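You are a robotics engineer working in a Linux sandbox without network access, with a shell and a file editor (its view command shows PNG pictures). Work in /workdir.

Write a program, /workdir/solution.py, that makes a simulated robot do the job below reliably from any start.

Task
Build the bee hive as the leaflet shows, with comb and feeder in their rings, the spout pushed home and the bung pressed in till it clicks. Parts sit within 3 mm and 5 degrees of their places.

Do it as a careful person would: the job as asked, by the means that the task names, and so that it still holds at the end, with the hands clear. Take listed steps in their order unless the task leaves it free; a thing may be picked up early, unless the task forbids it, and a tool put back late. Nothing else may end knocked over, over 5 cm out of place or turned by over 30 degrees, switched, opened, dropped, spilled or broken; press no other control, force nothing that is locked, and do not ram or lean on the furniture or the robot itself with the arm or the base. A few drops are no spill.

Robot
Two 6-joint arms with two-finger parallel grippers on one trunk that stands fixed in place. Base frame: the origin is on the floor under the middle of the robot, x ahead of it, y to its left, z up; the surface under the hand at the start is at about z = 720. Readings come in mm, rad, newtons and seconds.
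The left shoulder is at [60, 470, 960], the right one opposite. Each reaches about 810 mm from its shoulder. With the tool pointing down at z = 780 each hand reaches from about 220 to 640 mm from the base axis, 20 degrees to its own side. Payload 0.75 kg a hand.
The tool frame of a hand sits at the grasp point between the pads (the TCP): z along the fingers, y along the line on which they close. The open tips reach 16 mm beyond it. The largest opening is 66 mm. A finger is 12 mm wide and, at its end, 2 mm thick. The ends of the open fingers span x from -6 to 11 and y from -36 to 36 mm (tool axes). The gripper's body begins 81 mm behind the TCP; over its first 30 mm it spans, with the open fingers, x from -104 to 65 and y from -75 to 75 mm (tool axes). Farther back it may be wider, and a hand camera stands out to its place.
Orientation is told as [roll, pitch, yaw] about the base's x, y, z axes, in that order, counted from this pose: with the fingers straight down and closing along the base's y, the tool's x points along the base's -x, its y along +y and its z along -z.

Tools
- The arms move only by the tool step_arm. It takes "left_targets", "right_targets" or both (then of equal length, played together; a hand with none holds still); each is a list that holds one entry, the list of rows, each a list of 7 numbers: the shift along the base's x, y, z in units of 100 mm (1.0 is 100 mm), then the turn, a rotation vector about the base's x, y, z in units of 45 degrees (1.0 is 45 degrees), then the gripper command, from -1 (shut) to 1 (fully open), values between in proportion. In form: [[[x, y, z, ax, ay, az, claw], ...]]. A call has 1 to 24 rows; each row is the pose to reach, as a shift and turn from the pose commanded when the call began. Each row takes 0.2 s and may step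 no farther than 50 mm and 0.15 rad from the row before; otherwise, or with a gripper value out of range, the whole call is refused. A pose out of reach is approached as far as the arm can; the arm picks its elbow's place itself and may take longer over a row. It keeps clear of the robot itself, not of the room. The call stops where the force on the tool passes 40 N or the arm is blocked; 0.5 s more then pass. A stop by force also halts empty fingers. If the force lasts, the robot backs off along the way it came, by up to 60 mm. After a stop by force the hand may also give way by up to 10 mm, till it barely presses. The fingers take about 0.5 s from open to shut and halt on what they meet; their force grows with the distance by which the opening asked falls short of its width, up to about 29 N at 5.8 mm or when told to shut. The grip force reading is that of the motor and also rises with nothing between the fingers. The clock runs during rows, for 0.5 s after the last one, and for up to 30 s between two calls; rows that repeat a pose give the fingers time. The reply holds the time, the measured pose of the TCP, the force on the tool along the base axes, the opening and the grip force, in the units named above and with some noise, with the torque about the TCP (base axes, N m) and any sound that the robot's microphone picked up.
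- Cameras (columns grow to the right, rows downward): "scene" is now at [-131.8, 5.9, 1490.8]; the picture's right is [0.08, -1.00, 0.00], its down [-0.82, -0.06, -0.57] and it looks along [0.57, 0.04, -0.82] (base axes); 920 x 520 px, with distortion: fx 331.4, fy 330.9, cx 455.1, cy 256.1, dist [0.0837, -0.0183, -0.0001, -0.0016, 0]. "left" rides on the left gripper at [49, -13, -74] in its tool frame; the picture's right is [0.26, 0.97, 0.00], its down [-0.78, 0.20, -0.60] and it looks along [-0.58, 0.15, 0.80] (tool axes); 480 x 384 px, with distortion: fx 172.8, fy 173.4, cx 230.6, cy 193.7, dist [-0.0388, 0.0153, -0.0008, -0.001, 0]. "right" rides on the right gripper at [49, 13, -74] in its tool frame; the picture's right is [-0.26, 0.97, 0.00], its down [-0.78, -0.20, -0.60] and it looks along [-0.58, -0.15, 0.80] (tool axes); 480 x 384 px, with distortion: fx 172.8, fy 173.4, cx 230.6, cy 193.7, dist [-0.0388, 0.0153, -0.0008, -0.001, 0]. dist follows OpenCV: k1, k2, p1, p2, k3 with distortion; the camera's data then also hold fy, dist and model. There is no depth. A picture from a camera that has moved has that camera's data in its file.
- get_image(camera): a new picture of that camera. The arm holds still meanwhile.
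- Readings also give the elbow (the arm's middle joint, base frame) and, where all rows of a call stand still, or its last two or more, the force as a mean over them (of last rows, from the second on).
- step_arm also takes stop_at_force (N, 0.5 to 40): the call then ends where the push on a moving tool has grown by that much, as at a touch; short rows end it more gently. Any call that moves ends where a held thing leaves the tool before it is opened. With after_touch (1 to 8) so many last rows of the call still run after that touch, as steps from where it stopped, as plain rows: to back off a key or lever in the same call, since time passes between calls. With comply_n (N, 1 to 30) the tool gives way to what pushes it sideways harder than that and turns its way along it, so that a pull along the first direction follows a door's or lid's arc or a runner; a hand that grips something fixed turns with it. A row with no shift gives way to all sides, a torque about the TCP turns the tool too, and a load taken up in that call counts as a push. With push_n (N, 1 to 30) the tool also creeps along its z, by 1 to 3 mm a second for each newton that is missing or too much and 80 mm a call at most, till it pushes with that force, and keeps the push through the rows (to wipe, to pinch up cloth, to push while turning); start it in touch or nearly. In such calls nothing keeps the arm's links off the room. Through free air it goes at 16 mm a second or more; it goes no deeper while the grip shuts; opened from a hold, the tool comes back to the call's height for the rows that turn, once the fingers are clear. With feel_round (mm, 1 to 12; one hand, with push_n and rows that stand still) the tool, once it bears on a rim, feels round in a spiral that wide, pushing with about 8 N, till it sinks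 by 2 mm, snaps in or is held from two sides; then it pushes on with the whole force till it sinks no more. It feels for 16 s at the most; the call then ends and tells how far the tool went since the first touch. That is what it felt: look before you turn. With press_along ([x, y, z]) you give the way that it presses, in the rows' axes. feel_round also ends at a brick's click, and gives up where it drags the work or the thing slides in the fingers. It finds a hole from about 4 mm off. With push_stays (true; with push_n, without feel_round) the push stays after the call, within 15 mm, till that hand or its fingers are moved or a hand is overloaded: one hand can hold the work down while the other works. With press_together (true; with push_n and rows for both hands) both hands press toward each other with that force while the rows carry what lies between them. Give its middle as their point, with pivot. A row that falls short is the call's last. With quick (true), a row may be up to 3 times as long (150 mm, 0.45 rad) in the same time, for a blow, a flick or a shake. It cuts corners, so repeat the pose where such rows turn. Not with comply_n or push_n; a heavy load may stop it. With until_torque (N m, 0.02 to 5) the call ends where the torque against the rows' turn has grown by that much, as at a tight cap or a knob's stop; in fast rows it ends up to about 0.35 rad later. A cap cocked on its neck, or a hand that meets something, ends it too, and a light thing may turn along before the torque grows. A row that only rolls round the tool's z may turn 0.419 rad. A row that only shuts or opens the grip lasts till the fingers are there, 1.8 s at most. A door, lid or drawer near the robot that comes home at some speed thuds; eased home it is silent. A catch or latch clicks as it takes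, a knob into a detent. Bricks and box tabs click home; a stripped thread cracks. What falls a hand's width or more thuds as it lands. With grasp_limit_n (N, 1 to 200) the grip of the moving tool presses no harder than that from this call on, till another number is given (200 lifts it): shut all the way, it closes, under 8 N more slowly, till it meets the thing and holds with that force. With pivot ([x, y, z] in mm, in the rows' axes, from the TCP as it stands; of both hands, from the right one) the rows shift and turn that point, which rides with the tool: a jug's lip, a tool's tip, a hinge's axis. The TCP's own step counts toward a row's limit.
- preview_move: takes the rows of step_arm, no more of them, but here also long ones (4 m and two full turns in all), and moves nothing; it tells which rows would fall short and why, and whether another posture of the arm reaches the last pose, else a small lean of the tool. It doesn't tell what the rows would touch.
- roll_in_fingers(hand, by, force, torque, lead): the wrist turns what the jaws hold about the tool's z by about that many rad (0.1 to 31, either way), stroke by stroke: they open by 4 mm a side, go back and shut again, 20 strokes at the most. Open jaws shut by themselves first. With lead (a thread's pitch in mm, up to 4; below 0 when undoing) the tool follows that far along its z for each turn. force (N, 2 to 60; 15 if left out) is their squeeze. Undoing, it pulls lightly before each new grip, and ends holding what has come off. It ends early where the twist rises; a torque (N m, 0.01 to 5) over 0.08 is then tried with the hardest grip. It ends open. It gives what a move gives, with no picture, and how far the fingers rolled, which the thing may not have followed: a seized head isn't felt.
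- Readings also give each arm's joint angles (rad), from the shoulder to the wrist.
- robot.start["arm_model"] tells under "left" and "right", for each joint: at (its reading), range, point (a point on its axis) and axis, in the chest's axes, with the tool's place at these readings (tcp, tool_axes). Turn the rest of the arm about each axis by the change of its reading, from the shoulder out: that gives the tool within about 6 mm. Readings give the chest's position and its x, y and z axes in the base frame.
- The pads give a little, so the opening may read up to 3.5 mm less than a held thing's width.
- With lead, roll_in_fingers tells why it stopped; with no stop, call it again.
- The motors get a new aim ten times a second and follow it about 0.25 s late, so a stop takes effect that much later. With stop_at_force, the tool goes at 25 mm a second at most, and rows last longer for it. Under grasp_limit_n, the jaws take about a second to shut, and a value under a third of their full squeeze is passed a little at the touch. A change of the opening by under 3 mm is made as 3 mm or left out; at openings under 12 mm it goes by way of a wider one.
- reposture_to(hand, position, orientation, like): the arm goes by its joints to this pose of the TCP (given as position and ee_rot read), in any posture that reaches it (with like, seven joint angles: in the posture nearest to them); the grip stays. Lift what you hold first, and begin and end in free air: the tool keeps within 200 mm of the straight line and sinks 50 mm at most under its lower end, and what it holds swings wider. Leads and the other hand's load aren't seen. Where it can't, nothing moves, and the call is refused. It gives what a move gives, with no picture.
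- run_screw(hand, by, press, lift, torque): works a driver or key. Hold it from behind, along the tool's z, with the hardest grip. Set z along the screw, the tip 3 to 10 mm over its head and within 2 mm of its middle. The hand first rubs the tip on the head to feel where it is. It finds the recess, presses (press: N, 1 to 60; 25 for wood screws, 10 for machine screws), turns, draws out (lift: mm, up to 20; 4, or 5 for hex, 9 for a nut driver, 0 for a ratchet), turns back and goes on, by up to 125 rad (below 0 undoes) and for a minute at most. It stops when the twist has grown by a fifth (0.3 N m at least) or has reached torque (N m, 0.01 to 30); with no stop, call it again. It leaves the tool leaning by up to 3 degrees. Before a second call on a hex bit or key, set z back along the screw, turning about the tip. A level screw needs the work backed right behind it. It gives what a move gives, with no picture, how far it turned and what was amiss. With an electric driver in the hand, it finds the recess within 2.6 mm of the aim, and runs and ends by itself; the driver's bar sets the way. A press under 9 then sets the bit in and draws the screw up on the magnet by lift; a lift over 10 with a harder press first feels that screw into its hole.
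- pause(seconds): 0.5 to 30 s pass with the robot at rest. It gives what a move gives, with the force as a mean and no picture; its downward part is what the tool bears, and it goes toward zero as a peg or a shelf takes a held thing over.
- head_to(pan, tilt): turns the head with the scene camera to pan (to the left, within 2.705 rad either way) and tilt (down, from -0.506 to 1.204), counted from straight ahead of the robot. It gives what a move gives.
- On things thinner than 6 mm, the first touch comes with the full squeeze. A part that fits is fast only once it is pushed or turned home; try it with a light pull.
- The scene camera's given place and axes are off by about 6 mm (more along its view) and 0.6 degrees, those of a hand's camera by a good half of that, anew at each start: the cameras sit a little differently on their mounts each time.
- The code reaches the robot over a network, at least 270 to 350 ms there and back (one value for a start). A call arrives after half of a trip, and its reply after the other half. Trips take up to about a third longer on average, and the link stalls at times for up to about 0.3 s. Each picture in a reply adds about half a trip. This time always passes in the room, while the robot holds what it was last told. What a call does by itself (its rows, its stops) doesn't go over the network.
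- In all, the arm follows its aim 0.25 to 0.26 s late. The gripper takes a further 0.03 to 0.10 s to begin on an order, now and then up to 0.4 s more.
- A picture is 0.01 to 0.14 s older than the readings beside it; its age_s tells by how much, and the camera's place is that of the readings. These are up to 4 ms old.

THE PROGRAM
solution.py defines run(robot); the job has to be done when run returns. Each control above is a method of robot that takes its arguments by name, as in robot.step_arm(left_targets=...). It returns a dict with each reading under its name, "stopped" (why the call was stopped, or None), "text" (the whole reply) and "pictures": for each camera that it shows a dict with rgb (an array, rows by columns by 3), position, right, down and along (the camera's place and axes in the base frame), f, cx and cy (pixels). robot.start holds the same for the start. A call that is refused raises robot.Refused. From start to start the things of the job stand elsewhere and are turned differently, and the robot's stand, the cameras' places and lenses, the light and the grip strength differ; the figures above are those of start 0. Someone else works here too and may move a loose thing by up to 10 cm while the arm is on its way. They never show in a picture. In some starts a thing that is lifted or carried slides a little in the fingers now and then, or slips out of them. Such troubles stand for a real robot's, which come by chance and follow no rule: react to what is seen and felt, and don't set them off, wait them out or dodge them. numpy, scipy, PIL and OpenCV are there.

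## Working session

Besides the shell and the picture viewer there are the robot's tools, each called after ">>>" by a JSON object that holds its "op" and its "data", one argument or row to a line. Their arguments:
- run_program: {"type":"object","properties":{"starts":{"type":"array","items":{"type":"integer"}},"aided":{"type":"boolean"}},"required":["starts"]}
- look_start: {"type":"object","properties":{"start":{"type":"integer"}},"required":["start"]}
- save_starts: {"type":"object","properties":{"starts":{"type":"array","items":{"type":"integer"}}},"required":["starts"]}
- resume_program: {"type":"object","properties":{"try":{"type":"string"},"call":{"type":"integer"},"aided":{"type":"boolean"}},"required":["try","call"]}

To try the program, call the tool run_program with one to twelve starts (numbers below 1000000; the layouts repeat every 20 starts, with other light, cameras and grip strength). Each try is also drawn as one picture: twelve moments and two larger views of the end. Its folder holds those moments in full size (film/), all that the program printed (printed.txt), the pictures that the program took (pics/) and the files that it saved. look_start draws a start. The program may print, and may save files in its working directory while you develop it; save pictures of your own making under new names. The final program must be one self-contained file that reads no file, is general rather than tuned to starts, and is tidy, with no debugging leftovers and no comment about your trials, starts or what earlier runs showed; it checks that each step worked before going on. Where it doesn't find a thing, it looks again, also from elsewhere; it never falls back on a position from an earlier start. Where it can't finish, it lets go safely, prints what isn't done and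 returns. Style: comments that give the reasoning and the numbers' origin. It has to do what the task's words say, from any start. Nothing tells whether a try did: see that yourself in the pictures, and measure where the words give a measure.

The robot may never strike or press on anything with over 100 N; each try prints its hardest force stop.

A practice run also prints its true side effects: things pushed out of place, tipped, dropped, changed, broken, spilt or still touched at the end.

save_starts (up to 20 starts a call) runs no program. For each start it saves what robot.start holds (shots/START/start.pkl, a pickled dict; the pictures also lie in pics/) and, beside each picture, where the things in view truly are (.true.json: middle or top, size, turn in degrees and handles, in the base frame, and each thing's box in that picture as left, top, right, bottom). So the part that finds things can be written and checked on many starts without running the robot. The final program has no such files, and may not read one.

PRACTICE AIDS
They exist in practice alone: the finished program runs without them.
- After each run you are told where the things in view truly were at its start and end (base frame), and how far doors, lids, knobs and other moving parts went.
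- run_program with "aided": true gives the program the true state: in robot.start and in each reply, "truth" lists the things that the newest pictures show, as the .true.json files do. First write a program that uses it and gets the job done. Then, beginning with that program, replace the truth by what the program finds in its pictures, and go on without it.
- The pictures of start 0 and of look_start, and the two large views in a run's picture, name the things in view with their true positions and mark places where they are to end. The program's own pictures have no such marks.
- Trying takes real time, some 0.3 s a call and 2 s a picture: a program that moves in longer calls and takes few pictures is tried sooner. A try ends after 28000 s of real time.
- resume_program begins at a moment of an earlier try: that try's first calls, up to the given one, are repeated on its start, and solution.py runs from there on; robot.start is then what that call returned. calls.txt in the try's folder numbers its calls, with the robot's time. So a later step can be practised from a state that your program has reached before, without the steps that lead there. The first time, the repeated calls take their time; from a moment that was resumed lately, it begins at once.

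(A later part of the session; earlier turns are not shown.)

View /workdir/dev/v.png

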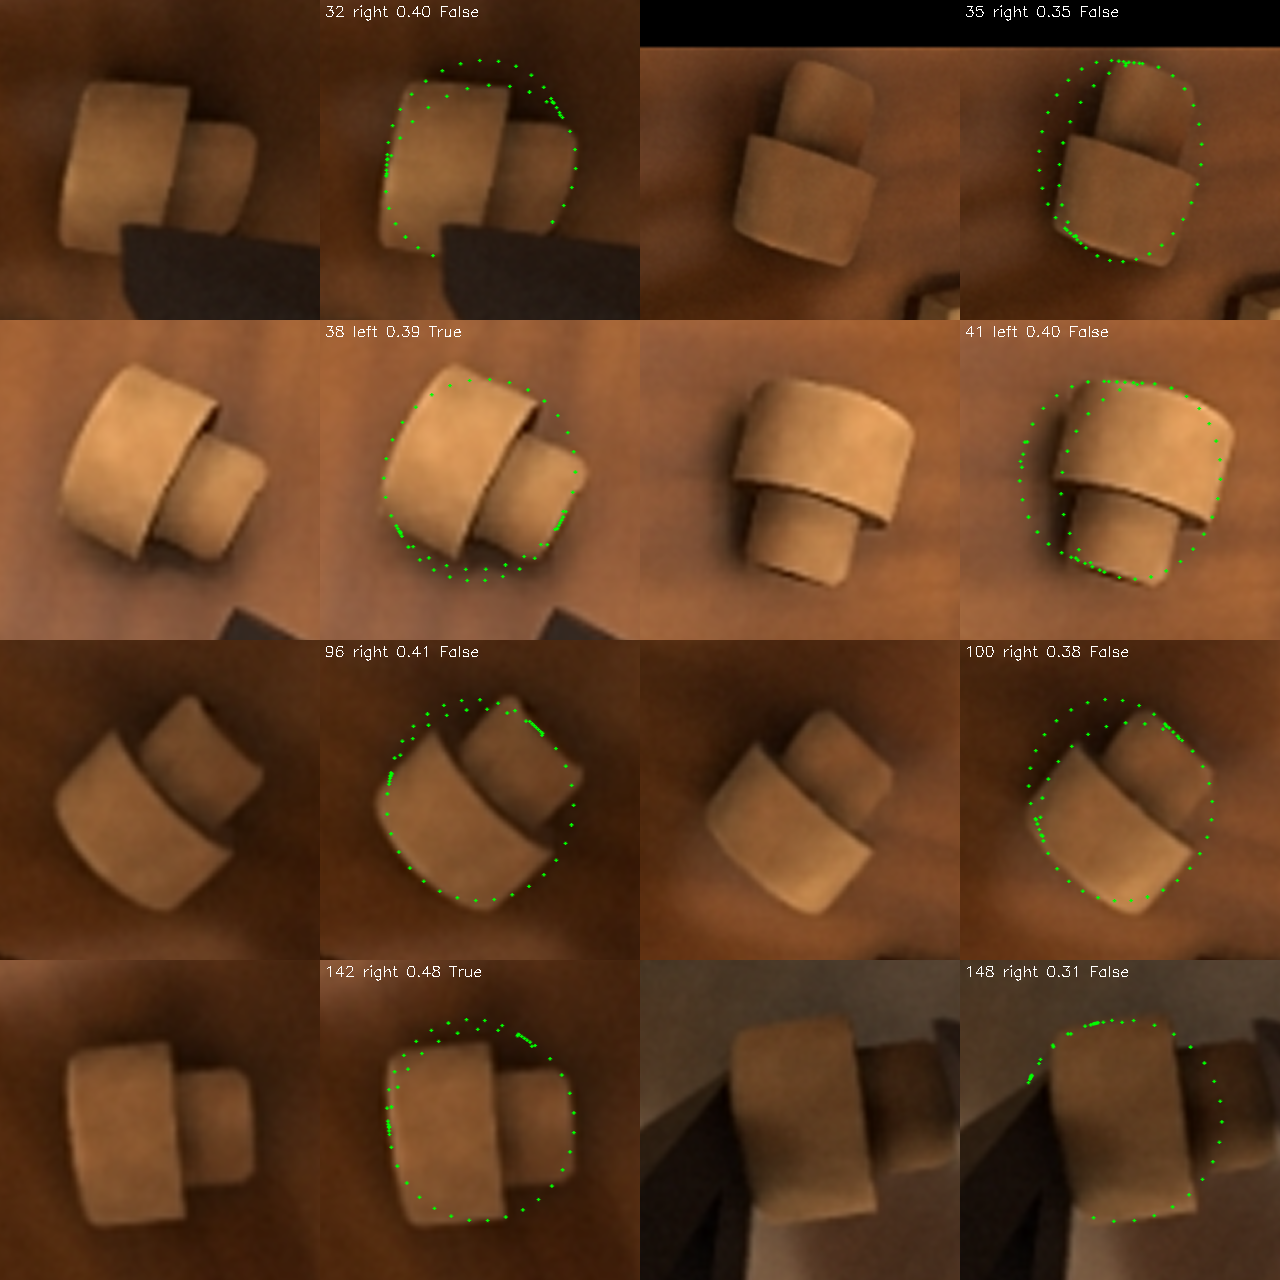

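```bash
cd /workdir/dev; cat > t3.py <<'E'
"""t3.py run a b name: truth of a part per call, in the base frame, when it changes"""
from lib import *
R=Run(sys.argv[1]); a,b=int(sys.argv[2]),int(sys.argv[3]); last=None
for e in R.log:
    if e['kind']=='call' and a<=e['n']<=b:
        rep=e['rep']; ts=[(np.round(t['centre']).astype(int).tolist(),round(t['yaw']),round(t['tilt'])) for t in rep.get('truth',[]) if sys.argv[4] in t['name']]
        if ts!=last or '-a' in sys.argv: print(e['n'],e['f'],[k for k in e['kw']],ts,'L',rep.get('left_position'),'R',rep.get('right_position'),rep.get('t'),rep.get('heard') or '')
        last=ts
E
python3 t3.py 028_start57 0 160 bung
```

```text
1 head_to ['pan', 'tilt'] [([447, -191, 734], 49, 0)] L [344.4, 78.8, 963.2] R [400.8, -339.0, 1029.5] 1.4 
31 step_arm ['right_targets'] [([393, -171, 734], 64, 67)] L [273.9, 470.0, 1080.0] R [428.6, -179.9, 798.9] 97.0 
32 get_image ['camera'] [([399, -174, 734], 71, 90)] L None R None None 
145 step_arm ['right_targets', 'grasp_limit_n'] [([398, -173, 734], 73, 88)] L [275.0, 473.4, 1081.8] R [398.7, -177.1, 749.3] 452.6 
146 step_arm ['right_targets'] [([398, -174, 758], 73, 88)] L [274.9, 473.4, 1081.7] R [399.0, -177.9, 773.7] 454.5 
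147 step_arm ['right_targets'] [([392, -332, 767], 33, 88)] L [274.8, 473.5, 1081.6] R [390.3, -334.3, 782.3] 457.4 
149 step_arm ['right_targets'] [([391, -332, 751], 33, 88)] L [274.9, 473.6, 1081.7] R [389.5, -333.8, 766.1] 460.5 
150 step_arm ['right_targets'] [([391, -333, 742], 33, 88)] L [274.8, 473.7, 1081.6] R [389.3, -334.4, 757.2] 462.3 
151 step_arm ['right_targets', 'grasp_limit_n'] [([391, -333, 742], 34, 90)] L [274.8, 473.7, 1081.6] R [389.3, -334.4, 755.8] 464.0 
```

```bash
cd /workdir/dev; python3 - <<'E'
from lib import *
R=Run('028_start57')
for e in R.log:
    if e['kind']=='cmd' and 26<=e['n']<=31:
        print(e['n'],e['side'])
        for q in e['commands']: T=forward(e['side'],q); print('  ',T[:3,3].round(),T[:3,2].round(2))
    if e['kind']=='call' and 26<=e['n']<=33:
        print(e['n'],e['f'],e['rep'].get('t'),e['rep'].get('right_wrist_force'),e['rep']['text'][:300].replace('\n',' '))
E
```

```text
26 get_image None None taken
27 step_arm 86.2 [4.5, 5.3, 0.0] t: 86.2 left_position: [274.2, 469.8, 1080.2] left_ee_rot: [0.002, 0.024, 0.01] left_wrist_force: [1.3, -0.6, 1.1] left_ft_torque: [-0.02, 0.02, -0.06] left_opening: 66.0 left_gripper_force: 0.1 left_joint angles: [0.002, -0.461, 0.0, 1.948, -0.002, 1.677, 0.01] left_elbow: [-20.0, 470.0, 1254.9] ri
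26 right
   [ 585. -332.  885.] [-0.11  0.27 -0.96]
   [ 578. -301.  883.] [-0.07  0.22 -0.97]
   [ 569. -270.  881.] [-0.04  0.18 -0.98]
   [ 559. -240.  881.] [ 0.01  0.14 -0.99]
   [ 547. -210.  881.] [ 0.05  0.12 -0.99]
   [ 533. -180.  883.] [ 0.1   0.1  -0.99]
   [ 516. -151.  884.] [ 0.16  0.1  -0.98]
   [ 498. -122.  887.] [ 0.21  0.1  -0.97]
   [477. -94. 890.] [ 0.26  0.12 -0.96]
28 get_image None None taken
29 step_arm 91.0 [-3.5, -2.1, 1.2] t: 91.0 left_position: [274.1, 469.8, 1080.1] left_ee_rot: [0.002, 0.024, 0.01] left_wrist_force: [1.4, 0.7, 0.5] left_ft_torque: [0.01, 0.0, -0.02] left_opening: 66.0 left_gripper_force: 0.0 left_joint angles: [0.002, -0.461, 0.0, 1.95, -0.002, 1.677, 0.012] left_elbow: [-20.0, 470.0, 1254.9] right
28 right
   [479. -94. 880.] [ 0.25  0.11 -0.96]
   [490. -99. 876.] [ 0.25  0.13 -0.96]
   [ 502. -105.  872.] [ 0.26  0.14 -0.96]
   [ 513. -111.  869.] [ 0.27  0.15 -0.95]
   [ 525. -117.  865.] [ 0.28  0.16 -0.95]
   [ 536. -124.  862.] [ 0.29  0.17 -0.94]
   [ 548. -131.  858.] [ 0.3   0.18 -0.94]
   [ 559. -139.  855.] [ 0.31  0.19 -0.93]
   [ 570. -147.  852.] [ 0.33  0.19 -0.93]
   [ 581. -156.  848.] [ 0.34  0.2  -0.92]
   [ 592. -165.  845.] [ 0.35  0.21 -0.91]
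   [ 603. -174.  842.] [ 0.37  0.21 -0.91]
   [ 613. -184.  839.] [ 0.38  0.22 -0.9 ]
30 get_image None None taken
31 step_arm 97.0 [2.8, 2.7, -1.5] t: 97.0 left_position: [273.9, 470.0, 1080.0] left_ee_rot: [0.002, 0.024, 0.012] left_wrist_force: [0.8, -0.2, 1.1] left_ft_torque: [0.03, -0.01, -0.04] left_opening: 66.0 left_gripper_force: 0.1 left_joint angles: [0.0, -0.461, 0.0, 1.95, -0.002, 1.677, 0.012] left_elbow: [-20.0, 470.0, 1254.9] rig
30 right
   [ 611. -181.  851.] [ 0.39  0.22 -0.89]
   [ 601. -178.  848.] [ 0.39  0.2  -0.9 ]
   [ 592. -176.  845.] [ 0.38  0.19 -0.9 ]
   [ 582. -174.  842.] [ 0.38  0.17 -0.91]
   [ 572. -172.  839.] [ 0.38  0.16 -0.91]
   [ 562. -171.  837.] [ 0.37  0.14 -0.92]
   [ 552. -170.  835.] [ 0.37  0.13 -0.92]
   [ 542. -169.  832.] [ 0.37  0.12 -0.92]
   [ 532. -168.  830.] [ 0.37  0.1  -0.92]
   [ 522. -168.  828.] [ 0.37  0.09 -0.92]
   [ 512. -167.  826.] [ 0.37  0.08 -0.93]
   [ 502. -168.  824.] [ 0.37  0.07 -0.93]
   [ 492. -168.  822.] [ 0.37  0.06 -0.93]
   [ 482. -168.  821.] [ 0.37  0.05 -0.93]
   [ 471. -169.  819.] [ 0.38  0.04 -0.93]
   [ 461. -170.  818.] [ 0.38  0.03 -0.93]
   [ 451. -171.  816.] [ 0.38  0.02 -0.92]
   [ 441. -173.  815.] [ 0.38  0.01 -0.92]
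   [ 431. -174.  813.] [ 0.39  0.01 -0.92]
32 get_image None None taken
33 step_arm 103.3 [1.7, 1.0, 0.5] t: 103.3 left_position: [273.7, 470.3, 1080.1] left_ee_rot: [0.002, 0.024, 0.012] left_wrist_force: [1.7, 0.6, -0.2] left_ft_torque: [0.0, 0.01, -0.04] left_opening: 66.0 left_gripper_force: 0.1 left_joint angles: [0.0, -0.463, 0.0, 1.951, -0.002, 1.677, 0.012] left_elbow: [-20.0, 470.0, 1254.9] rig
```

```bash
cd /workdir/dev; cat > k34.py <<'E'
"""first track of a loose round part in each hand picture: met, score, truth tilt"""
from lib import *
import re
rows=[]
for d in sorted(glob.glob('/workdir/runs/02[78]*')):
    R=Run(d.split('/')[-1]); calls={e['n']:e for e in R.log if e['kind']=='call'}
    lines=[l for l in open(d+'/notes.txt') if '  track ' in l]; seen=set()
    for e,l in zip(R.tracks,lines):
        name=e['name']
        if name not in ('comb','feeder','bung','spout') or e['cam']=='scene' or (e['n'],name) in seen: continue
        seen.add((e['n'],name)); w=R.world(e)
        if w.parent[name] or w.aloft(name): continue
        m=re.search(r'met (\S+) sc (\S+) sh (\S+)',l); t=[t for t in calls[e['n']]['rep'].get('truth',[]) if name in t['name']]
        if not t: continue
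        off=norm(apply(w.pose(name),SHAPES[name].centre)-t[0]['centre'])
        rows.append((name,e['ok'],float(m[1]),float(m[2]),float(m[3]),round(t[0]['tilt']),round(np.degrees(np.arccos(w.pose(name)[2,2]))),round(off),d[-7:],e['n']))
for name in ('comb','feeder','bung','spout'):
    r=[x for x in rows if x[0]==name]; ok=[x for x in r if x[1]]
    print(name,len(r),'ok',len(ok),'met',np.percentile([x[2] for x in ok],[0,5,25,50]),'sc',np.percentile([x[3] for x in ok],[0,5,25,50]))
    for x in r:
        if not x[1] or x[2]+.25*x[3]<.47: print('   ',x)
E
python3 k34.py
```

```text
/workdir/dev/k34.py:16: RuntimeWarning: invalid value encountered in arccos
  rows.append((name,e['ok'],float(m[1]),float(m[2]),float(m[3]),round(t[0]['tilt']),round(np.degrees(np.arccos(w.pose(name)[2,2]))),round(off),d[-7:],e['n']))
Traceback (most recent call last):
  File "/workdir/dev/k34.py", line 16, in <module>
    rows.append((name,e['ok'],float(m[1]),float(m[2]),float(m[3]),round(t[0]['tilt']),round(np.degrees(np.arccos(w.pose(name)[2,2]))),round(off),d[-7:],e['n']))
                                                                                      ~~~~~^^^^^^^^^^^^^^^^^^^^^^^^^^^^^^^^^^^^^^^^^^
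ValueError: cannot convert float NaN to integer
```

```bash
cd /workdir/dev; sed -i 's/np.arccos(w.pose(name)\[2,2\])/np.arccos(np.clip(w.pose(name)[2,2],-1,1))/' k34.py; python3 k34.py
```

```text
comb 97 ok 77 met [0.28 0.33 0.39 0.44] sc [0.22 0.38 0.46 0.52]
    ('comb', False, 0.08, 0.02, 1.0, 0, 0, 65, 'start23', 71)
    ('comb', True, 0.32, 0.5, 1.0, 0, 0, 6, 'start34', 169)
    ('comb', False, 0.08, 0.03, 1.0, 0, 0, 62, 'start34', 189)
    ('comb', False, 0.23, 0.35, 1.0, 0, 115, 10, 'start34', 191)
    ('comb', True, 0.36, 0.43, 1.0, 0, 0, 11, 'start35', 15)
    ('comb', False, 0.31, 0.46, 1.0, 0, 0, 21, 'start41', 16)
    ('comb', False, 0.27, 0.56, 1.0, 0, 0, 20, 'start41', 34)
    ('comb', False, 0.25, 0.51, 1.0, 0, 0, 20, 'start41', 38)
    ('comb', False, 0.26, 0.48, 1.0, 0, 0, 36, 'start41', 41)
    ('comb', False, 0.2, 0.45, 1.0, 0, 0, 37, 'start41', 45)
    ('comb', False, 0.24, 0.21, 0.94, 0, 0, 762, 'start41', 50)
    ('comb', False, 0.18, 0.45, 1.0, 0, 0, 18, 'start41', 61)
    ('comb', False, 0.31, 0.51, 1.0, 0, 0, 15, 'start41', 81)
    ('comb', False, 0.22, 0.44, 1.0, 0, 0, 15, 'start41', 85)
    ('comb', False, 0.16, 0.38, 1.0, 0, 0, 33, 'start41', 90)
    ('comb', False, 0.22, 0.43, 1.0, 0, 0, 33, 'start41', 95)
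    ('comb', True, 0.37, 0.22, 1.0, 0, 0, 6, 'start41', 100)
    ('comb', False, 0.29, 0.45, 1.0, 0, 0, 11, 'start41', 103)
    ('comb', False, 0.28, 0.53, 1.0, 0, 0, 14, 'start41', 114)
    ('comb', True, 0.33, 0.52, 1.0, 0, 0, 14, 'start41', 133)
    ('comb', True, 0.3, 0.47, 1.0, 0, 0, 14, 'start41', 166)
    ('comb', False, 0.24, 0.57, 1.0, 0, 0, 23, 'start41', 179)
    ('comb', True, 0.28, 0.5, 1.0, 0, 0, 12, 'start41', 185)
    ('comb', False, 0.2, 0.56, 1.0, 0, 0, 18, 'start41', 197)
    ('comb', False, 0.29, 0.53, 1.0, 0, 0, 6, 'start48', 15)
    ('comb', True, 0.35, 0.4, 1.0, 0, 0, 4, 'start48', 88)
    ('comb', False, 0.07, 0.01, 1.0, 0, 0, 83, 'start49', 23)
    ('comb', True, 0.37, 0.29, 1.0, 0, 0, 5, 'start73', 65)
feeder 88 ok 82 met [0.26 0.43 0.54 0.65] sc [0.19 0.41 0.51 0.58]
    ('feeder', False, 0.55, 0.64, 1.0, 0, 0, 9, 'start34', 29)
    ('feeder', True, 0.26, 0.6, 1.0, 0, 0, 9, 'start41', 400)
    ('feeder', False, 0.49, 0.57, 1.0, 0, 0, 11, 'start44', 28)
    ('feeder', False, 0.14, 0.01, 1.0, 0, 0, 59, 'start44', 293)
    ('feeder', False, 0.5, 0.58, 1.0, 0, 0, 6, 'start50', 29)
    ('feeder', False, 0.44, 0.66, 1.0, 0, 0, 14, 'start52', 29)
    ('feeder', False, 0.12, 0.02, 1.0, 0, 0, 51, 'start58', 261)
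bung 121 ok 82 met [0.31 0.37 0.48 0.53] sc [0.26 0.36 0.49 0.55]
    ('bung', False, 0.23, 0.12, 1.0, 0, 0, 3, 'start34', 90)
    ('bung', False, 0.31, 0.33, 1.0, 0, 0, 3, 'start34', 97)
    ('bung', True, 0.31, 0.38, 1.0, 0, 0, 4, 'start34', 104)
    ('bung', False, 0.47, 0.53, 1.0, 0, 0, 9, 'start44', 31)
    ('bung', False, 0.43, 0.56, 1.0, 0, 0, 4, 'start48', 32)
    ('bung', False, 0.54, 0.52, 1.0, 0, 0, 5, 'start50', 32)
    ('bung', False, 0.25, 0.19, 1.0, 0, 0, 10, 'start51', 352)
    ('bung', False, 0.16, 0.08, 1.0, 90, 0, 55, 'start57', 32)
    ('bung', False, 0.14, 0.1, 1.0, 90, 0, 55, 'start57', 35)
    ('bung', False, 0.19, 0.15, 1.0, 90, 0, 55, 'start57', 38)
    ('bung', False, 0.26, 0.4, 1.0, 90, 0, 8, 'start57', 41)
    ('bung', False, 0.27, 0.26, 1.0, 90, 0, 4, 'start57', 46)
    ('bung', False, 0.27, 0.31, 1.0, 90, 0, 4, 'start57', 49)
    ('bung', False, 0.23, 0.13, 0.85, 90, 0, 615, 'start57', 51)
    ('bung', False, 0.28, 0.28, 0.61, 90, 0, 48, 'start57', 53)
    ('bung', False, 0.16, 0.27, 1.0, 90, 0, 67, 'start57', 56)
    ('bung', False, 0.28, 0.43, 1.0, 90, 0, 5, 'start57', 58)
    ('bung', False, 0.27, 0.3, 1.0, 90, 0, 3, 'start57', 84)
    ('bung', False, 0.19, 0.28, 1.0, 90, 0, 3, 'start57', 87)
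    ('bung', False, 0.3, 0.31, 1.0, 90, 0, 3, 'start57', 91)
    ('bung', False, 0.19, 0.32, 1.0, 90, 0, 7, 'start57', 96)
    ('bung', False, 0.25, 0.29, 1.0, 90, 0, 7, 'start57', 100)
    ('bung', False, 0.27, 0.25, 1.0, 90, 0, 7, 'start57', 104)
    ('bung', False, 0.25, 0.38, 1.0, 90, 0, 4, 'start57', 109)
    ('bung', False, 0.27, 0.28, 1.0, 90, 0, 4, 'start57', 113)
    ('bung', False, 0.25, 0.15, 0.85, 90, 0, 617, 'start57', 115)
    ('bung', False, 0.34, 0.25, 0.56, 90, 0, 47, 'start57', 117)
    ('bung', False, 0.16, 0.27, 1.0, 90, 0, 66, 'start57', 120)
    ('bung', False, 0.16, 0.07, 1.0, 90, 4, 81, 'start57', 122)
    ('bung', False, 0.26, 0.11, 1.0, 90, 4, 81, 'start57', 126)
    ('bung', False, 0.26, 0.35, 1.0, 90, 0, 7, 'start57', 129)
    ('bung', True, 0.34, 0.42, 1.0, 90, 0, 7, 'start57', 132)
    ('bung', False, 0.28, 0.36, 1.0, 90, 0, 5, 'start57', 134)
    ('bung', True, 0.33, 0.4, 1.0, 90, 0, 5, 'start57', 138)
    ('bung', False, 0.27, 0.46, 1.0, 90, 0, 5, 'start57', 142)
    ('bung', False, 0.15, 0.24, 1.0, 90, 0, 3, 'start57', 422)
    ('bung', True, 0.37, 0.36, 1.0, 90, 91, 4, 'start57', 424)
    ('bung', False, 0.16, 0.09, 1.0, 0, 0, 621, 'start59', 21)
    ('bung', False, 0.2, 0.05, 1.0, 0, 0, 623, 'start59', 23)
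    ('bung', False, 0.2, 0.06, 1.0, 0, 0, 618, 'start59', 38)
    ('bung', True, 0.34, 0.26, 1.0, 90, 90, 1, 'start66', 345)
    ('bung', False, 0.12, 0.07, 1.0, 0, 0, 93, 'start69', 33)
    ('bung', False, 0.19, 0.13, 1.0, 0, 0, 93, 'start69', 36)
    ('bung', False, 0.2, 0.05, 1.0, 0, 0, 93, 'start69', 39)
spout 137 ok 133 met [0.3  0.34 0.45 0.53] sc [0.23 0.32 0.39 0.46]
    ('spout', True, 0.32, 0.35, 1.0, 90, 90, 4, 'start23', 17)
    ('spout', True, 0.36, 0.26, 1.0, 90, 90, 4, 'start23', 130)
    ('spout', True, 0.33, 0.35, 1.0, 90, 90, 5, 'start34', 350)
    ('spout', False, 0.42, 0.4, 1.0, 90, 90, 11, 'start35', 18)
    ('spout', True, 0.36, 0.43, 1.0, 90, 90, 4, 'start35', 121)
    ('spout', False, 0.35, 0.39, 1.0, 90, 90, 17, 'start41', 18)
    ('spout', False, 0.43, 0.33, 1.0, 90, 90, 7, 'start41', 116)
    ('spout', True, 0.34, 0.43, 1.0, 90, 90, 8, 'start41', 263)
    ('spout', False, 0.51, 0.36, 1.0, 90, 90, 3, 'start47', 143)
    ('spout', True, 0.32, 0.34, 1.0, 90, 90, 3, 'start48', 147)
    ('spout', True, 0.37, 0.37, 1.0, 90, 90, 8, 'start59', 18)
    ('spout', True, 0.32, 0.36, 1.0, 90, 90, 6, 'start65', 17)
    ('spout', True, 0.34, 0.33, 1.0, 90, 90, 6, 'start65', 116)
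    ('spout', True, 0.37, 0.38, 1.0, 90, 90, 16, 'start66', 18)
    ('spout', True, 0.33, 0.3, 1.0, 90, 90, 3, 'start69', 18)
    ('spout', True, 0.38, 0.31, 1.0, 90, 90, 4, 'start69', 138)
    ('spout', True, 0.33, 0.36, 1.0, 90, 90, 4, 'start73', 19)
    ('spout', True, 0.3, 0.33, 1.0, 90, 90, 4, 'start73', 118)
```

```bash
cd /workdir/dev; cat ed.py; cat > t.py <<'E'
from ed import *
sub('g_job.py','''        self.world.loosen(name, spread(5, 3))
        if SHAPES[name].round and name in self.source:
            self.fallen.add(name)
''','''        self.world.loosen(name, spread(5, 3))
        if SHAPES[name].round:
            self.fallen.add(name)
''')
span('g_job.py','    def look_for(','    def spot(','''    def look_for(self, picture, name, circles=()):
        """Searches a picture for a loose part and keeps the find that fits best; tells whether one did.

        Having been moved or dropped, a round part may have toppled, and a flat one may lean on something.
        """
        world, shape, before = self.world, SHAPES[name], self.world.__dict__
        poses = [T for score, T in world.search(picture, name, circles, True)[:4] if score > FOUND]
        if name in ('spout', 'bung') and SEATS[name][0] in self.built:
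            seat = world.pose(SEATS[name][0]) @ SEATS[name][1]
            poses.append(seat @ shift(0, 0, GUIDE[name] / 2))
            if name == 'bung':      # it may also lean in its hole, with its head on the lid
                poses += [seat @ shift(0, 0, 22) @ turn(Z, angle) @ turn(X, 30) @ shift(0, 0, -14)
                          for angle in AROUND[::2]]
        finds = [(0.75 * FOUND, before)]
        for T, lean in itertools.product(poses, [0] if shape.round else [0, 10]):
            world.__dict__ = copy.deepcopy(before)
            self.lay_out(name, T, f'{picture.camera} camera')
            world.loosen(name, spread((0, 0, lean), (lean, lean, 0)))
            if world.track(picture, name, True):
                finds.append((world.score(picture, name) - 0.005 * lean, world.__dict__))
        world.__dict__ = max(finds, key=first)[1]
        if world.__dict__ is not before and world.rest(name) is not shape.rests[0]:
            self.fallen.add(name)
        return world.__dict__ is not before

''')
sub('g_job.py','''        world, shape, fallen, best = self.world, SHAPES[name], name in self.fallen, 0
''','''        world, shape, best = self.world, SHAPES[name], 0
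''')
sub('g_job.py','''+ 2 * (fallen and abs(wrap(azimuth - last)) < 50))''','''+ 2 * (name in self.fallen and abs(wrap(azimuth - last)) < 50))''')
sub('g_job.py','''            if fallen:
                agreed''','''            if name in self.fallen:
                agreed''')
sub('g_job.py','''# where each part was last picked up; only these may have toppled''','''# where each part was last picked up''')
sub('g_job.py','''# those that may have, and were not made sure of since''','''# round parts that may have toppled, and were not made sure of since''')
E
python3 t.py
cat > k35.py <<'E'
"""replays look_for wherever the first track of a loose part failed in a hand picture"""
from lib import *
import re
for d in sum([sorted(glob.glob('/workdir/runs/'+a+'*')) for a in sys.argv[1:]],[]):
    R=Run(d.split('/')[-1]); calls={e['n']:e for e in R.log if e['kind']=='call'}; seen=set(); count={}
    txt=open(d+'/notes.txt').read(); states=[e for e in R.log if e['kind']=='state']
    for e in R.tracks:
        name=e['name']
        if name not in SHAPES or e['cam']=='scene' or (e['n'],name) in seen: continue
        seen.add((e['n'],name))
        if f"[{e['n']}]   search {e['cam']} {name}" not in txt: continue
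        count[name]=count.get(name,0)+1
        if count[name]>6: continue
        st=[s for s in states if s['n']<=e['n']][-1]; j=Job.__new__(Job); j.__dict__.update(pickle.loads(st['state'])); j.world=w=R.world(e); j.fallen=set()
        p=R.pic(e['n']); t0=time.process_time(); ok=j.look_for(p,name,[(w.pose(name)[:3,3],130)]); dt=time.process_time()-t0
        ts=[t for t in calls[e['n']]['rep'].get('truth',[]) if NAMES.get(t['name'],'').split()[-2:]==name.split()[-2:]]
        c=apply(w.pose(name),SHAPES[name].centre); t=min(ts,key=lambda t:norm(c-t['centre'])) if ts else None
        tilt=np.degrees(np.arccos(np.clip(w.pose(name)[2,2],-1,1)))
        print(d[-11:],e['n'],e['cam'],name,ok,'sc %.2f'%w.score(p,name),'tilt %d'%tilt,'true',t and (round(t['tilt']),round(norm(c-t['centre']))),'cpu %.1f'%dt,'  BAD' if ok and t and (abs(tilt-t['tilt'])>12 or norm(c-t['centre'])>25) else '',flush=True)
E
export OMP_NUM_THREADS=1 OPENBLAS_NUM_THREADS=1; python3 k35.py 028 > o1 2>&1 & sleep 2;  python3 k35.py 027 > o2 2>&1; wait; cat o1 o2
```

```text
def sub(f,a,b,n=1):
    p='/workdir/'+(f if '/' in f else 'src/'+f); s=open(p).read(); assert s.count(a)>=1 and (n==0 or s.count(a)==n),(f,s.count(a),a[:60]); open(p,'w').write(s.replace(a,b))
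def span(f,a,b,new):
    p='/workdir/'+(f if '/' in f else 'src/'+f); s=open(p).read(); i=s.index(a); j=s.index(b,i) if b else len(s); open(p,'w').write(s[:i]+new+s[j:])
Still running in the background as job /tmp/bash_jobs.1000/f9f267acaaa3 (pid 12391).
```

```bash
cd /workdir/dev; cat o1 o2
```

```text
028_start54 324 right lid True sc 0.71 tilt 11 true (11, 7) cpu 3.4 
028_start54 328 right lid True sc 0.66 tilt 11 true (11, 7) cpu 3.9 
028_start54 336 right lid True sc 0.56 tilt 12 true (11, 9) cpu 2.1 
028_start54 338 right lid True sc 0.62 tilt 11 true (11, 6) cpu 3.3 
028_start54 341 right lid True sc 0.58 tilt 12 true (11, 9) cpu 2.6 
028_start54 343 right lid True sc 0.69 tilt 11 true (11, 6) cpu 3.2 
028_start57 32 right bung True sc 0.49 tilt 91 true (90, 3) cpu 9.9 
028_start57 35 right bung True sc 0.54 tilt 91 true (90, 3) cpu 9.9 
028_start57 38 left bung True sc 0.46 tilt 89 true (90, 5) cpu 10.8 
028_start57 41 left bung True sc 0.48 tilt 89 true (90, 5) cpu 7.1 
028_start57 46 right bung True sc 0.54 tilt 89 true (90, 4) cpu 9.2 
028_start57 49 left bung True sc 0.53 tilt 89 true (90, 5) cpu 10.2 
028_start58 261 right feeder True sc 0.34 tilt 0 true (0, 5) cpu 2.6 
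028_start59 21 left bung True sc 0.19 tilt 90 true (0, 616) cpu 3.8   BAD
028_start59 23 left bung True sc 0.20 tilt 90 true (0, 520) cpu 3.6   BAD
028_start59 38 left bung True sc 0.20 tilt 91 true (0, 516) cpu 3.7   BAD
028_start66 12 left floor True sc 0.54 tilt 0 true (0, 31) cpu 9.1   BAD
028_start66 328 right bung True sc 0.58 tilt 89 true (90, 2) cpu 7.4 
028_start66 330 right bung True sc 0.49 tilt 90 true (90, 2) cpu 8.4 
028_start69 33 right bung True sc 0.35 tilt 90 true (0, 109) cpu 9.2   BAD
028_start69 36 right bung True sc 0.19 tilt 86 true (0, 185) cpu 10.8   BAD
028_start69 39 left bung True sc 0.45 tilt 0 true (0, 4) cpu 12.1 
028_start73 181 left spout False sc 0.20 tilt 89 true (90, 5) cpu 2.9 
027_start23 12 left floor True sc 0.66 tilt 0 true (0, 5) cpu 7.8 
027_start23 50 right floor False sc 0.17 tilt 0 true (0, 7) cpu 6.2 
027_start23 54 right floor True sc 0.62 tilt 0 true (0, 10) cpu 7.8 
027_start23 71 left comb True sc 0.53 tilt 0 true (0, 3) cpu 9.5 
027_start23 191 left green frame True sc 0.63 tilt 0 true (0, 5) cpu 3.0 
027_start23 216 right first yellow frame True sc 0.68 tilt 0 true (0, 7) cpu 6.1 
027_start23 243 right second yellow frame True sc 0.59 tilt 0 true (0, 6) cpu 3.9 
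027_start23 299 right lid True sc 0.68 tilt 0 true (0, 6) cpu 4.1 
027_start34 12 left floor True sc 0.55 tilt 0 true (0, 10) cpu 7.8 
027_start34 23 right first yellow frame True sc 0.69 tilt 7 true (0, 21) cpu 5.8 
027_start34 25 right second yellow frame True sc 0.63 tilt 6 true (0, 15) cpu 4.2 
027_start34 27 right floor False sc 0.08 tilt 0 true (0, 12) cpu 6.9 
027_start34 29 right feeder True sc 0.48 tilt 0 true (0, 15) cpu 3.4 
027_start34 32 right floor True sc 0.38 tilt 9 true (0, 41) cpu 7.3   BAD
027_start34 35 left floor True sc 0.61 tilt 0 true (0, 6) cpu 7.3 
027_start34 39 right floor True sc 0.35 tilt 5 true (0, 36) cpu 5.9   BAD
027_start34 42 left floor True sc 0.53 tilt 0 true (0, 8) cpu 8.2 
027_start34 65 right second yellow frame True sc 0.62 tilt 4 true (0, 14) cpu 4.3 
027_start34 90 right bung True sc 0.19 tilt 94 true (0, 72) cpu 6.2   BAD
027_start34 97 right bung True sc 0.25 tilt 94 true (0, 81) cpu 5.7   BAD
027_start34 189 left comb True sc 0.55 tilt 114 true (0, 10) cpu 7.3   BAD
027_start34 191 left comb True sc 0.49 tilt 0 true (0, 5) cpu 6.2 
027_start34 319 left blue frame True sc 0.71 tilt 0 true (0, 5) cpu 3.0 
027_start34 429 left green frame True sc 0.69 tilt 0 true (0, 4) cpu 3.5 
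027_start34 455 right first yellow frame True sc 0.61 tilt 0 true (0, 8) cpu 4.0 
027_start34 487 right second yellow frame True sc 0.46 tilt 0 true (0, 6) cpu 4.0 
027_start35 12 left floor True sc 0.65 tilt 0 true (0, 14) cpu 7.5 
027_start35 18 left spout True sc 0.42 tilt 90 true (90, 11) cpu 4.8 
027_start35 25 right second yellow frame True sc 0.27 tilt 0 true (0, 1) cpu 4.2 
027_start35 91 left blue frame True sc 0.49 tilt 0 true (0, 5) cpu 3.6 
027_start35 117 left blue frame True sc 0.32 tilt 0 true (0, 5) cpu 4.4 
027_start35 202 left green frame True sc 0.63 tilt 0 true (0, 5) cpu 3.2 
027_start35 226 right first yellow frame True sc 0.62 tilt 0 true (0, 5) cpu 4.9 
027_start35 309 right lid True sc 0.56 tilt 0 true (0, 4) cpu 4.2 
027_start41 10 left blue frame True sc 0.55 tilt 5 true (4, 30) cpu 3.6   BAD
027_start41 14 left floor True sc 0.69 tilt 2 true (0, 21) cpu 13.3 
027_start41 16 left comb False sc 0.24 tilt 0 true (0, 21) cpu 8.2 
027_start41 18 left spout False sc 0.09 tilt 89 true (90, 17) cpu 2.5 
027_start41 21 right lid True sc 0.51 tilt 5 true (5, 11) cpu 4.2 
027_start41 27 right floor True sc 0.62 tilt 0 true (0, 10) cpu 11.6 
027_start41 34 left comb False sc 0.30 tilt 0 true (0, 20) cpu 7.1 
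027_start41 38 left comb False sc 0.38 tilt 0 true (0, 20) cpu 8.4 
027_start41 41 left comb True sc 0.54 tilt 113 true (0, 39) cpu 5.7   BAD
027_start41 43 left comb True sc 0.61 tilt 116 true (0, 37) cpu 5.4   BAD
027_start41 45 left comb False sc 0.17 tilt 0 true (0, 37) cpu 8.2 
027_start41 54 left blue frame True sc 0.64 tilt 1 true (4, 20) cpu 3.6 
027_start41 56 left green frame True sc 0.69 tilt 2 true (0, 24) cpu 3.4 
027_start41 107 left blue frame True sc 0.62 tilt 4 true (4, 25) cpu 4.1   BAD
027_start41 112 left floor True sc 0.69 tilt 3 true (0, 19) cpu 13.2 
027_start41 116 left spout True sc 0.24 tilt 89 true (90, 16) cpu 4.2 
027_start41 230 left blue frame True sc 0.67 tilt 3 true (4, 10) cpu 4.2 
027_start41 374 right second yellow frame True sc 0.64 tilt 0 true (0, 6) cpu 4.3 
027_start43 12 left floor True sc 0.68 tilt 0 true (0, 12) cpu 8.1 
027_start43 26 right floor True sc 0.61 tilt 0 true (0, 6) cpu 8.0 
027_start43 33 right floor True sc 0.62 tilt 0 true (0, 7) cpu 7.9 
027_start43 36 left floor True sc 0.61 tilt 0 true (0, 5) cpu 8.0 
027_start43 40 right floor True sc 0.49 tilt 0 true (0, 6) cpu 7.4 
027_start43 43 left floor True sc 0.67 tilt 0 true (0, 5) cpu 7.9 
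027_start43 209 left green frame True sc 0.70 tilt 0 true (0, 3) cpu 3.3 
027_start43 235 right first yellow frame True sc 0.67 tilt 0 true (0, 6) cpu 6.1 
027_start43 262 right second yellow frame True sc 0.44 tilt 0 true (0, 5) cpu 3.8 
027_start43 320 right lid True sc 0.73 tilt 0 true (0, 6) cpu 5.1 
027_start44 28 right feeder True sc 0.51 tilt 0 true (0, 3) cpu 5.0 
027_start44 31 right bung True sc 0.39 tilt 0 true (0, 2) cpu 5.1 
027_start44 65 right floor True sc 0.49 tilt 0 true (0, 5) cpu 8.2 
027_start44 69 left floor True sc 0.64 tilt 0 true (0, 1) cpu 8.8 
027_start44 212 left green frame True sc 0.59 tilt 0 true (0, 4) cpu 3.2 
027_start44 293 right feeder True sc 0.16 tilt 0 true (0, 4) cpu 1.9 
027_start44 322 right lid True sc 0.67 tilt 0 true (0, 6) cpu 5.4 
027_start47 12 left floor True sc 0.72 tilt 0 true (0, 4) cpu 7.7 
027_start47 38 right floor True sc 0.59 tilt 0 true (0, 2) cpu 9.1 
027_start47 45 right floor False sc 0.20 tilt 0 true (0, 7) cpu 7.1 
027_start47 115 left blue frame True sc 0.57 tilt 0 true (0, 4) cpu 3.0 
027_start47 143 left spout True sc 0.38 tilt 90 true (90, 3) cpu 2.9 
027_start47 205 left green frame True sc 0.60 tilt 0 true (0, 2) cpu 3.5 
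027_start47 230 right first yellow frame True sc 0.64 tilt 0 true (0, 1) cpu 5.0 
027_start47 257 right second yellow frame True sc 0.56 tilt 0 true (0, 1) cpu 4.0 
027_start48 12 left floor True sc 0.62 tilt 0 true (0, 9) cpu 7.7 
027_start48 15 left comb True sc 0.50 tilt 0 true (0, 4) cpu 9.0 
027_start48 27 right floor True sc 0.59 tilt 0 true (0, 5) cpu 7.1 
027_start48 32 right bung True sc 0.43 tilt 0 true (0, 4) cpu 5.0 
027_start48 35 right floor True sc 0.62 tilt 0 true (0, 4) cpu 7.6 
027_start48 57 right floor False sc 0.07 tilt 0 true (0, 9) cpu 5.5 
027_start48 61 right floor True sc 0.46 tilt 2 true (0, 3) cpu 6.9 
027_start48 63 right floor False sc 0.14 tilt 0 true (0, 16) cpu 5.9 
027_start48 115 left blue frame True sc 0.51 tilt 0 true (0, 5) cpu 1.9 
027_start48 216 left green frame True sc 0.53 tilt 0 true (0, 5) cpu 3.8 
027_start48 248 right first yellow frame True sc 0.34 tilt 0 true (0, 1) cpu 4.1 
027_start48 277 right second yellow frame True sc 0.36 tilt 0 true (0, 3) cpu 3.4 
027_start48 347 right lid True sc 0.55 tilt 0 true (0, 2) cpu 2.8 
027_start49 19 left floor True sc 0.38 tilt 0 true (0, 34) cpu 9.2   BAD
027_start49 23 left comb True sc 0.16 tilt 0 true (0, 3) cpu 8.0 
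027_start49 59 left floor True sc 0.45 tilt 8 true (0, 28) cpu 7.4   BAD
027_start50 12 left floor True sc 0.55 tilt 0 true (0, 8) cpu 8.8 
027_start50 27 right floor True sc 0.64 tilt 0 true (0, 8) cpu 10.9 
027_start50 29 right feeder True sc 0.56 tilt 0 true (0, 8) cpu 3.3 
027_start50 32 right bung True sc 0.41 tilt 0 true (0, 7) cpu 6.8 
027_start50 70 right floor True sc 0.45 tilt 0 true (0, 2) cpu 7.0 
027_start50 226 left green frame True sc 0.78 tilt 0 true (0, 6) cpu 3.1 
027_start50 250 right first yellow frame True sc 0.66 tilt 0 true (0, 5) cpu 3.6 
027_start50 279 right second yellow frame True sc 0.59 tilt 0 true (0, 5) cpu 3.6 
027_start50 332 right lid True sc 0.73 tilt 0 true (0, 6) cpu 4.1 
```

```bash
cd /workdir/dev; kill -- -$(cat /tmp/bash_jobs.1000/f9f267acaaa3/pid) 2>/dev/null; cat > k36.py <<'E'
"""all candidates of look_for: k36.py run:n:name ..."""
from lib import *
last={}
f0=Sight.fit
def fit(s,*a):
    r=f0(s,*a); last['met']=max(last.get('met',0),r[3]); return r
Sight.fit=fit
t0=World.track
def trk(w,p,name,*a):
    last.clear(); ok=t0(w,p,name,*a); c=apply(w.pose(name),SHAPES[name].centre)
    print('     ',ok,'met %.2f sc %.2f tilt %d off %d'%(last['met'],w.score(p,name),np.degrees(np.arccos(np.clip(w.pose(name)[2,2],-1,1))),norm(c-TR['centre'])),c.round()); return ok
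World.track=trk
for a in sys.argv[1:]:
    run,n,name=a.split(':'); n=int(n); R=Run(run); e=[e for e in R.tracks if e['n']==n and e['name']==name][0]
    st=[s for s in R.log if s['kind']=='state' and s['n']<=n][-1]; j=Job.__new__(Job); j.__dict__.update(pickle.loads(st['state'])); j.world=w=R.world(e); j.fallen=set()
    TR=[t for c in R.log if c['kind']=='call' and c['n']==n for t in c['rep']['truth'] if name in t['name']][0]
    print(a,'true tilt',round(TR['tilt']),TR['centre']); j.look_for(R.pic(n),name,[(w.pose(name)[:3,3],130)])
E
export OMP_NUM_THREADS=1 OPENBLAS_NUM_THREADS=1; python3 k36.py 028_start57:{32,35,38,41,46,96,142}:bung 028_start66:{328,330}:bung 028_start69:{33,36,39}:bung > o1 2>&1 & sleep 2; python3 k36.py 027_start34:{189,191}:comb 027_start23:71:comb 027_start48:15:comb 027_start49:23:comb 027_start44:{28,293}:feeder 027_start44:31:bung 027_start48:32:bung 028_start58:261:feeder 027_start50:29:feeder > o2 2>&1; wait; cat o1 o2
```

```text
028_start57:32:bung true tilt 90 [399.0, -174.0, 734.0]
      True met 0.55 sc 0.49 tilt 91 off 3 [ 402. -172.  734.]
      True met 0.53 sc 0.48 tilt 91 off 3 [ 402. -172.  734.]
      False met 0.25 sc 0.30 tilt 0 off 4 [ 401. -178.  734.]
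      False met 0.28 sc 0.29 tilt 0 off 3 [ 402. -177.  734.]
028_start57:35:bung true tilt 90 [399.0, -174.0, 734.0]
      True met 0.47 sc 0.54 tilt 91 off 3 [ 402. -173.  734.]
      True met 0.47 sc 0.54 tilt 91 off 3 [ 402. -173.  734.]
      False met 0.20 sc 0.32 tilt 0 off 4 [ 401. -179.  734.]
      False met 0.23 sc 0.32 tilt 0 off 5 [ 401. -179.  734.]
028_start57:38:bung true tilt 90 [399.0, -174.0, 734.0]
      True met 0.46 sc 0.46 tilt 89 off 4 [ 403. -173.  734.]
      True met 0.46 sc 0.45 tilt 89 off 4 [ 403. -173.  734.]
      True met 0.34 sc 0.35 tilt 0 off 7 [ 405. -169.  734.]
      False met 0.23 sc 0.32 tilt 179 off 10 [ 409. -176.  734.]
028_start57:41:bung true tilt 90 [399.0, -174.0, 734.0]
      True met 0.46 sc 0.48 tilt 89 off 4 [ 403. -172.  734.]
      True met 0.55 sc 0.47 tilt 90 off 4 [ 403. -172.  734.]
      False met 0.30 sc 0.38 tilt 0 off 10 [ 405. -165.  734.]
      False met 0.32 sc 0.39 tilt 0 off 9 [ 405. -166.  734.]
028_start57:46:bung true tilt 90 [399.0, -174.0, 734.0]
      True met 0.52 sc 0.54 tilt 89 off 3 [ 403. -173.  734.]
      True met 0.53 sc 0.54 tilt 89 off 3 [ 403. -173.  734.]
      False met 0.22 sc 0.36 tilt 179 off 6 [ 394. -169.  734.]
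      False met 0.23 sc 0.37 tilt 179 off 6 [ 394. -169.  734.]
028_start57:96:bung true tilt 90 [399.0, -174.0, 734.0]
      True met 0.47 sc 0.59 tilt 89 off 3 [ 403. -174.  734.]
      True met 0.48 sc 0.58 tilt 89 off 3 [ 402. -174.  734.]
      False met 0.34 sc 0.35 tilt 0 off 4 [ 402. -176.  734.]
      False met 0.33 sc 0.30 tilt 0 off 2 [ 400. -176.  734.]
028_start57:142:bung true tilt 90 [399.0, -174.0, 734.0]
      True met 0.62 sc 0.68 tilt 89 off 3 [ 402. -171.  734.]
      True met 0.62 sc 0.68 tilt 89 off 3 [ 402. -171.  734.]
      True met 0.36 sc 0.47 tilt 0 off 2 [ 400. -176.  734.]
      True met 0.32 sc 0.48 tilt 0 off 2 [ 400. -176.  734.]
028_start66:328:bung true tilt 90 [292.0, -168.0, 734.0]
      True met 0.53 sc 0.58 tilt 89 off 1 [ 294. -168.  734.]
      True met 0.53 sc 0.57 tilt 90 off 2 [ 294. -168.  734.]
      False met 0.26 sc 0.35 tilt 0 off 10 [ 301. -174.  734.]
      False met 0.24 sc 0.34 tilt 0 off 10 [ 301. -174.  734.]
      False met 0.00 sc 0.00 tilt 0 off 277 [408. -47. 955.]
      False met 0.00 sc 0.00 tilt 29 off 279 [408. -47. 957.]
      False met 0.00 sc 0.00 tilt 29 off 279 [408. -47. 957.]
      False met 0.00 sc 0.00 tilt 29 off 279 [408. -47. 957.]
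      False met 0.00 sc 0.00 tilt 30 off 279 [408. -47. 957.]
      False met 0.00 sc 0.00 tilt 30 off 279 [408. -47. 957.]
      False met 0.00 sc 0.00 tilt 30 off 279 [408. -47. 957.]
      False met 0.00 sc 0.00 tilt 30 off 279 [408. -47. 957.]
      False met 0.00 sc 0.00 tilt 29 off 279 [408. -47. 957.]
      False met 0.00 sc 0.00 tilt 29 off 279 [408. -47. 957.]
028_start66:330:bung true tilt 90 [292.0, -168.0, 734.0]
      True met 0.49 sc 0.48 tilt 90 off 1 [ 293. -168.  734.]
      True met 0.48 sc 0.49 tilt 90 off 1 [ 293. -168.  734.]
      False met 0.29 sc 0.23 tilt 0 off 3 [ 294. -170.  734.]
      False met 0.25 sc 0.25 tilt 0 off 3 [ 294. -170.  734.]
      False met 0.00 sc 0.00 tilt 0 off 277 [408. -47. 955.]
      False met 0.00 sc 0.00 tilt 29 off 279 [408. -47. 957.]
      False met 0.00 sc 0.00 tilt 29 off 279 [408. -47. 957.]
      False met 0.00 sc 0.00 tilt 29 off 279 [408. -47. 957.]
      False met 0.00 sc 0.00 tilt 30 off 279 [408. -47. 957.]
      False met 0.00 sc 0.00 tilt 30 off 279 [408. -47. 957.]
      False met 0.00 sc 0.00 tilt 30 off 279 [408. -47. 957.]
      False met 0.00 sc 0.00 tilt 30 off 279 [408. -47. 957.]
      False met 0.00 sc 0.00 tilt 29 off 279 [408. -47. 957.]
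      False met 0.00 sc 0.00 tilt 29 off 279 [408. -47. 957.]
028_start69:33:bung true tilt 0 [398.0, -173.0, 742.0]
      True met 0.50 sc 0.33 tilt 92 off 115 [450. -70. 734.]
      True met 0.34 sc 0.35 tilt 90 off 109 [449. -76. 734.]
      False met 0.32 sc 0.21 tilt 90 off 188 [ 584. -202.  742.]
      True met 0.33 sc 0.19 tilt 89 off 190 [ 587. -200.  741.]
028_start69:36:bung true tilt 0 [398.0, -173.0, 742.0]
      True met 0.42 sc 0.19 tilt 86 off 185 [ 575. -227.  742.]
      False met 0.34 sc 0.19 tilt 90 off 189 [ 579. -229.  742.]
      False met 0.24 sc 0.09 tilt 0 off 193 [ 590. -197.  742.]
      False met 0.25 sc 0.09 tilt 0 off 195 [ 592. -199.  742.]
028_start69:39:bung true tilt 0 [398.0, -173.0, 742.0]
      True met 0.64 sc 0.45 tilt 0 off 3 [ 395. -175.  742.]
      True met 0.64 sc 0.45 tilt 0 off 3 [ 395. -175.  742.]
      True met 0.33 sc 0.21 tilt 86 off 181 [ 573. -156.  789.]
      False met 0.25 sc 0.19 tilt 90 off 175 [ 567. -220.  742.]
027_start34:189:comb true tilt 0 [661.0, 377.0, 744.0]
      True met 0.42 sc 0.52 tilt 113 off 9 [655. 382. 750.]
      True met 0.38 sc 0.55 tilt 114 off 10 [655. 383. 750.]
      True met 0.49 sc 0.49 tilt 0 off 4 [658. 380. 744.]
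      True met 0.49 sc 0.48 tilt 0 off 4 [658. 380. 744.]
027_start34:191:comb true tilt 0 [661.0, 377.0, 744.0]
      True met 0.34 sc 0.49 tilt 0 off 4 [658. 381. 744.]
      True met 0.35 sc 0.49 tilt 0 off 4 [658. 381. 744.]
      False met 0.35 sc 0.38 tilt 179 off 6 [654. 378. 744.]
      False met 0.31 sc 0.38 tilt 179 off 6 [654. 378. 744.]
027_start23:71:comb true tilt 0 [605.0, 370.0, 744.0]
      True met 0.35 sc 0.53 tilt 0 off 2 [604. 372. 744.]
      True met 0.36 sc 0.53 tilt 0 off 2 [604. 372. 744.]
      False met 0.20 sc 0.36 tilt 179 off 9 [602. 379. 744.]
      False met 0.20 sc 0.36 tilt 179 off 9 [602. 379. 744.]
027_start48:15:comb true tilt 0 [570.0, 260.0, 744.0]
      True met 0.32 sc 0.50 tilt 0 off 4 [574. 262. 744.]
      True met 0.32 sc 0.50 tilt 0 off 4 [574. 262. 744.]
      False met 0.23 sc 0.34 tilt 179 off 12 [576. 270. 744.]
      False met 0.26 sc 0.34 tilt 179 off 12 [576. 271. 744.]
027_start49:23:comb true tilt 0 [515.0, 374.0, 744.0]
      True met 0.43 sc 0.16 tilt 0 off 2 [517. 376. 744.]
      True met 0.53 sc 0.09 tilt 177 off 9 [518. 383. 744.]
      False met 0.27 sc 0.11 tilt 107 off 8 [518. 379. 751.]
      True met 0.44 sc 0.16 tilt 0 off 1 [516. 375. 744.]
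027_start44:28:feeder true tilt 0 [370.0, -172.0, 734.0]
      True met 0.49 sc 0.51 tilt 177 off 5 [ 366. -175.  732.]
      True met 0.49 sc 0.50 tilt 175 off 5 [ 365. -174.  733.]
      True met 0.46 sc 0.50 tilt 0 off 3 [ 368. -174.  734.]
      True met 0.46 sc 0.51 tilt 0 off 3 [ 368. -174.  734.]
027_start44:293:feeder true tilt 0 [318.0, -324.0, 742.0]
      True met 0.58 sc 0.16 tilt 0 off 4 [ 314. -324.  742.]
      False met 0.24 sc 0.16 tilt 85 off 5 [ 313. -326.  744.]
      True met 0.58 sc 0.14 tilt 178 off 4 [ 314. -325.  741.]
027_start44:31:bung true tilt 0 [279.0, -101.0, 734.0]
      False met 0.37 sc 0.30 tilt 0 off 3 [282. -99. 734.]
      True met 0.48 sc 0.39 tilt 0 off 2 [ 279. -103.  734.]
      False met 0.27 sc 0.30 tilt 179 off 6 [ 275. -106.  734.]
      False met 0.26 sc 0.27 tilt 90 off 4 [ 278. -105.  734.]
027_start48:32:bung true tilt 0 [329.0, -109.0, 734.0]
      False met 0.42 sc 0.41 tilt 0 off 2 [ 331. -108.  734.]
      True met 0.42 sc 0.43 tilt 0 off 3 [ 333. -109.  734.]
      False met 0.28 sc 0.32 tilt 179 off 3 [ 328. -106.  734.]
      False met 0.28 sc 0.32 tilt 179 off 3 [ 328. -106.  734.]
028_start58:261:feeder true tilt 0 [339.0, -368.0, 742.0]
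      True met 0.55 sc 0.34 tilt 0 off 4 [ 344. -366.  742.]
      True met 0.56 sc 0.33 tilt 0 off 4 [ 344. -366.  742.]
      True met 0.54 sc 0.33 tilt 176 off 6 [ 345. -367.  741.]
      True met 0.54 sc 0.33 tilt 176 off 6 [ 345. -367.  741.]
027_start50:29:feeder true tilt 0 [326.0, -67.0, 734.0]
      True met 0.45 sc 0.50 tilt 172 off 6 [333. -67. 733.]
      True met 0.48 sc 0.53 tilt 171 off 7 [333. -68. 732.]
      True met 0.51 sc 0.56 tilt 0 off 7 [334. -68. 734.]
      True met 0.52 sc 0.55 tilt 0 off 7 [334. -68. 734.]
```

```bash
cd /workdir/dev; python3 - <<'E'
from lib import *
R=Run('028_start69'); ims=[]
for n in (33,36):
    e=[e for e in R.tracks if e['n']==n][0]; w=R.world(e); p=R.pic(n); im=cv2.resize(p.rgb[:,:,::-1].astype(np.uint8),None,fx=1.5,fy=1.5)
    for c,col in (((450,-73,734),(0,0,255)),((398,-173,742),(0,255,0)),((575,-227,742),(0,0,255))):
        u=p.pixels(apply(inv(w.pose('right camera')),np.array(c,float)))*1.5; cv2.circle(im,tuple(int(x) for x in u),30,col,1)
    ims.append(im)
cv2.imwrite('v.png',np.hstack(ims))
E
```

```text
(no output)
```

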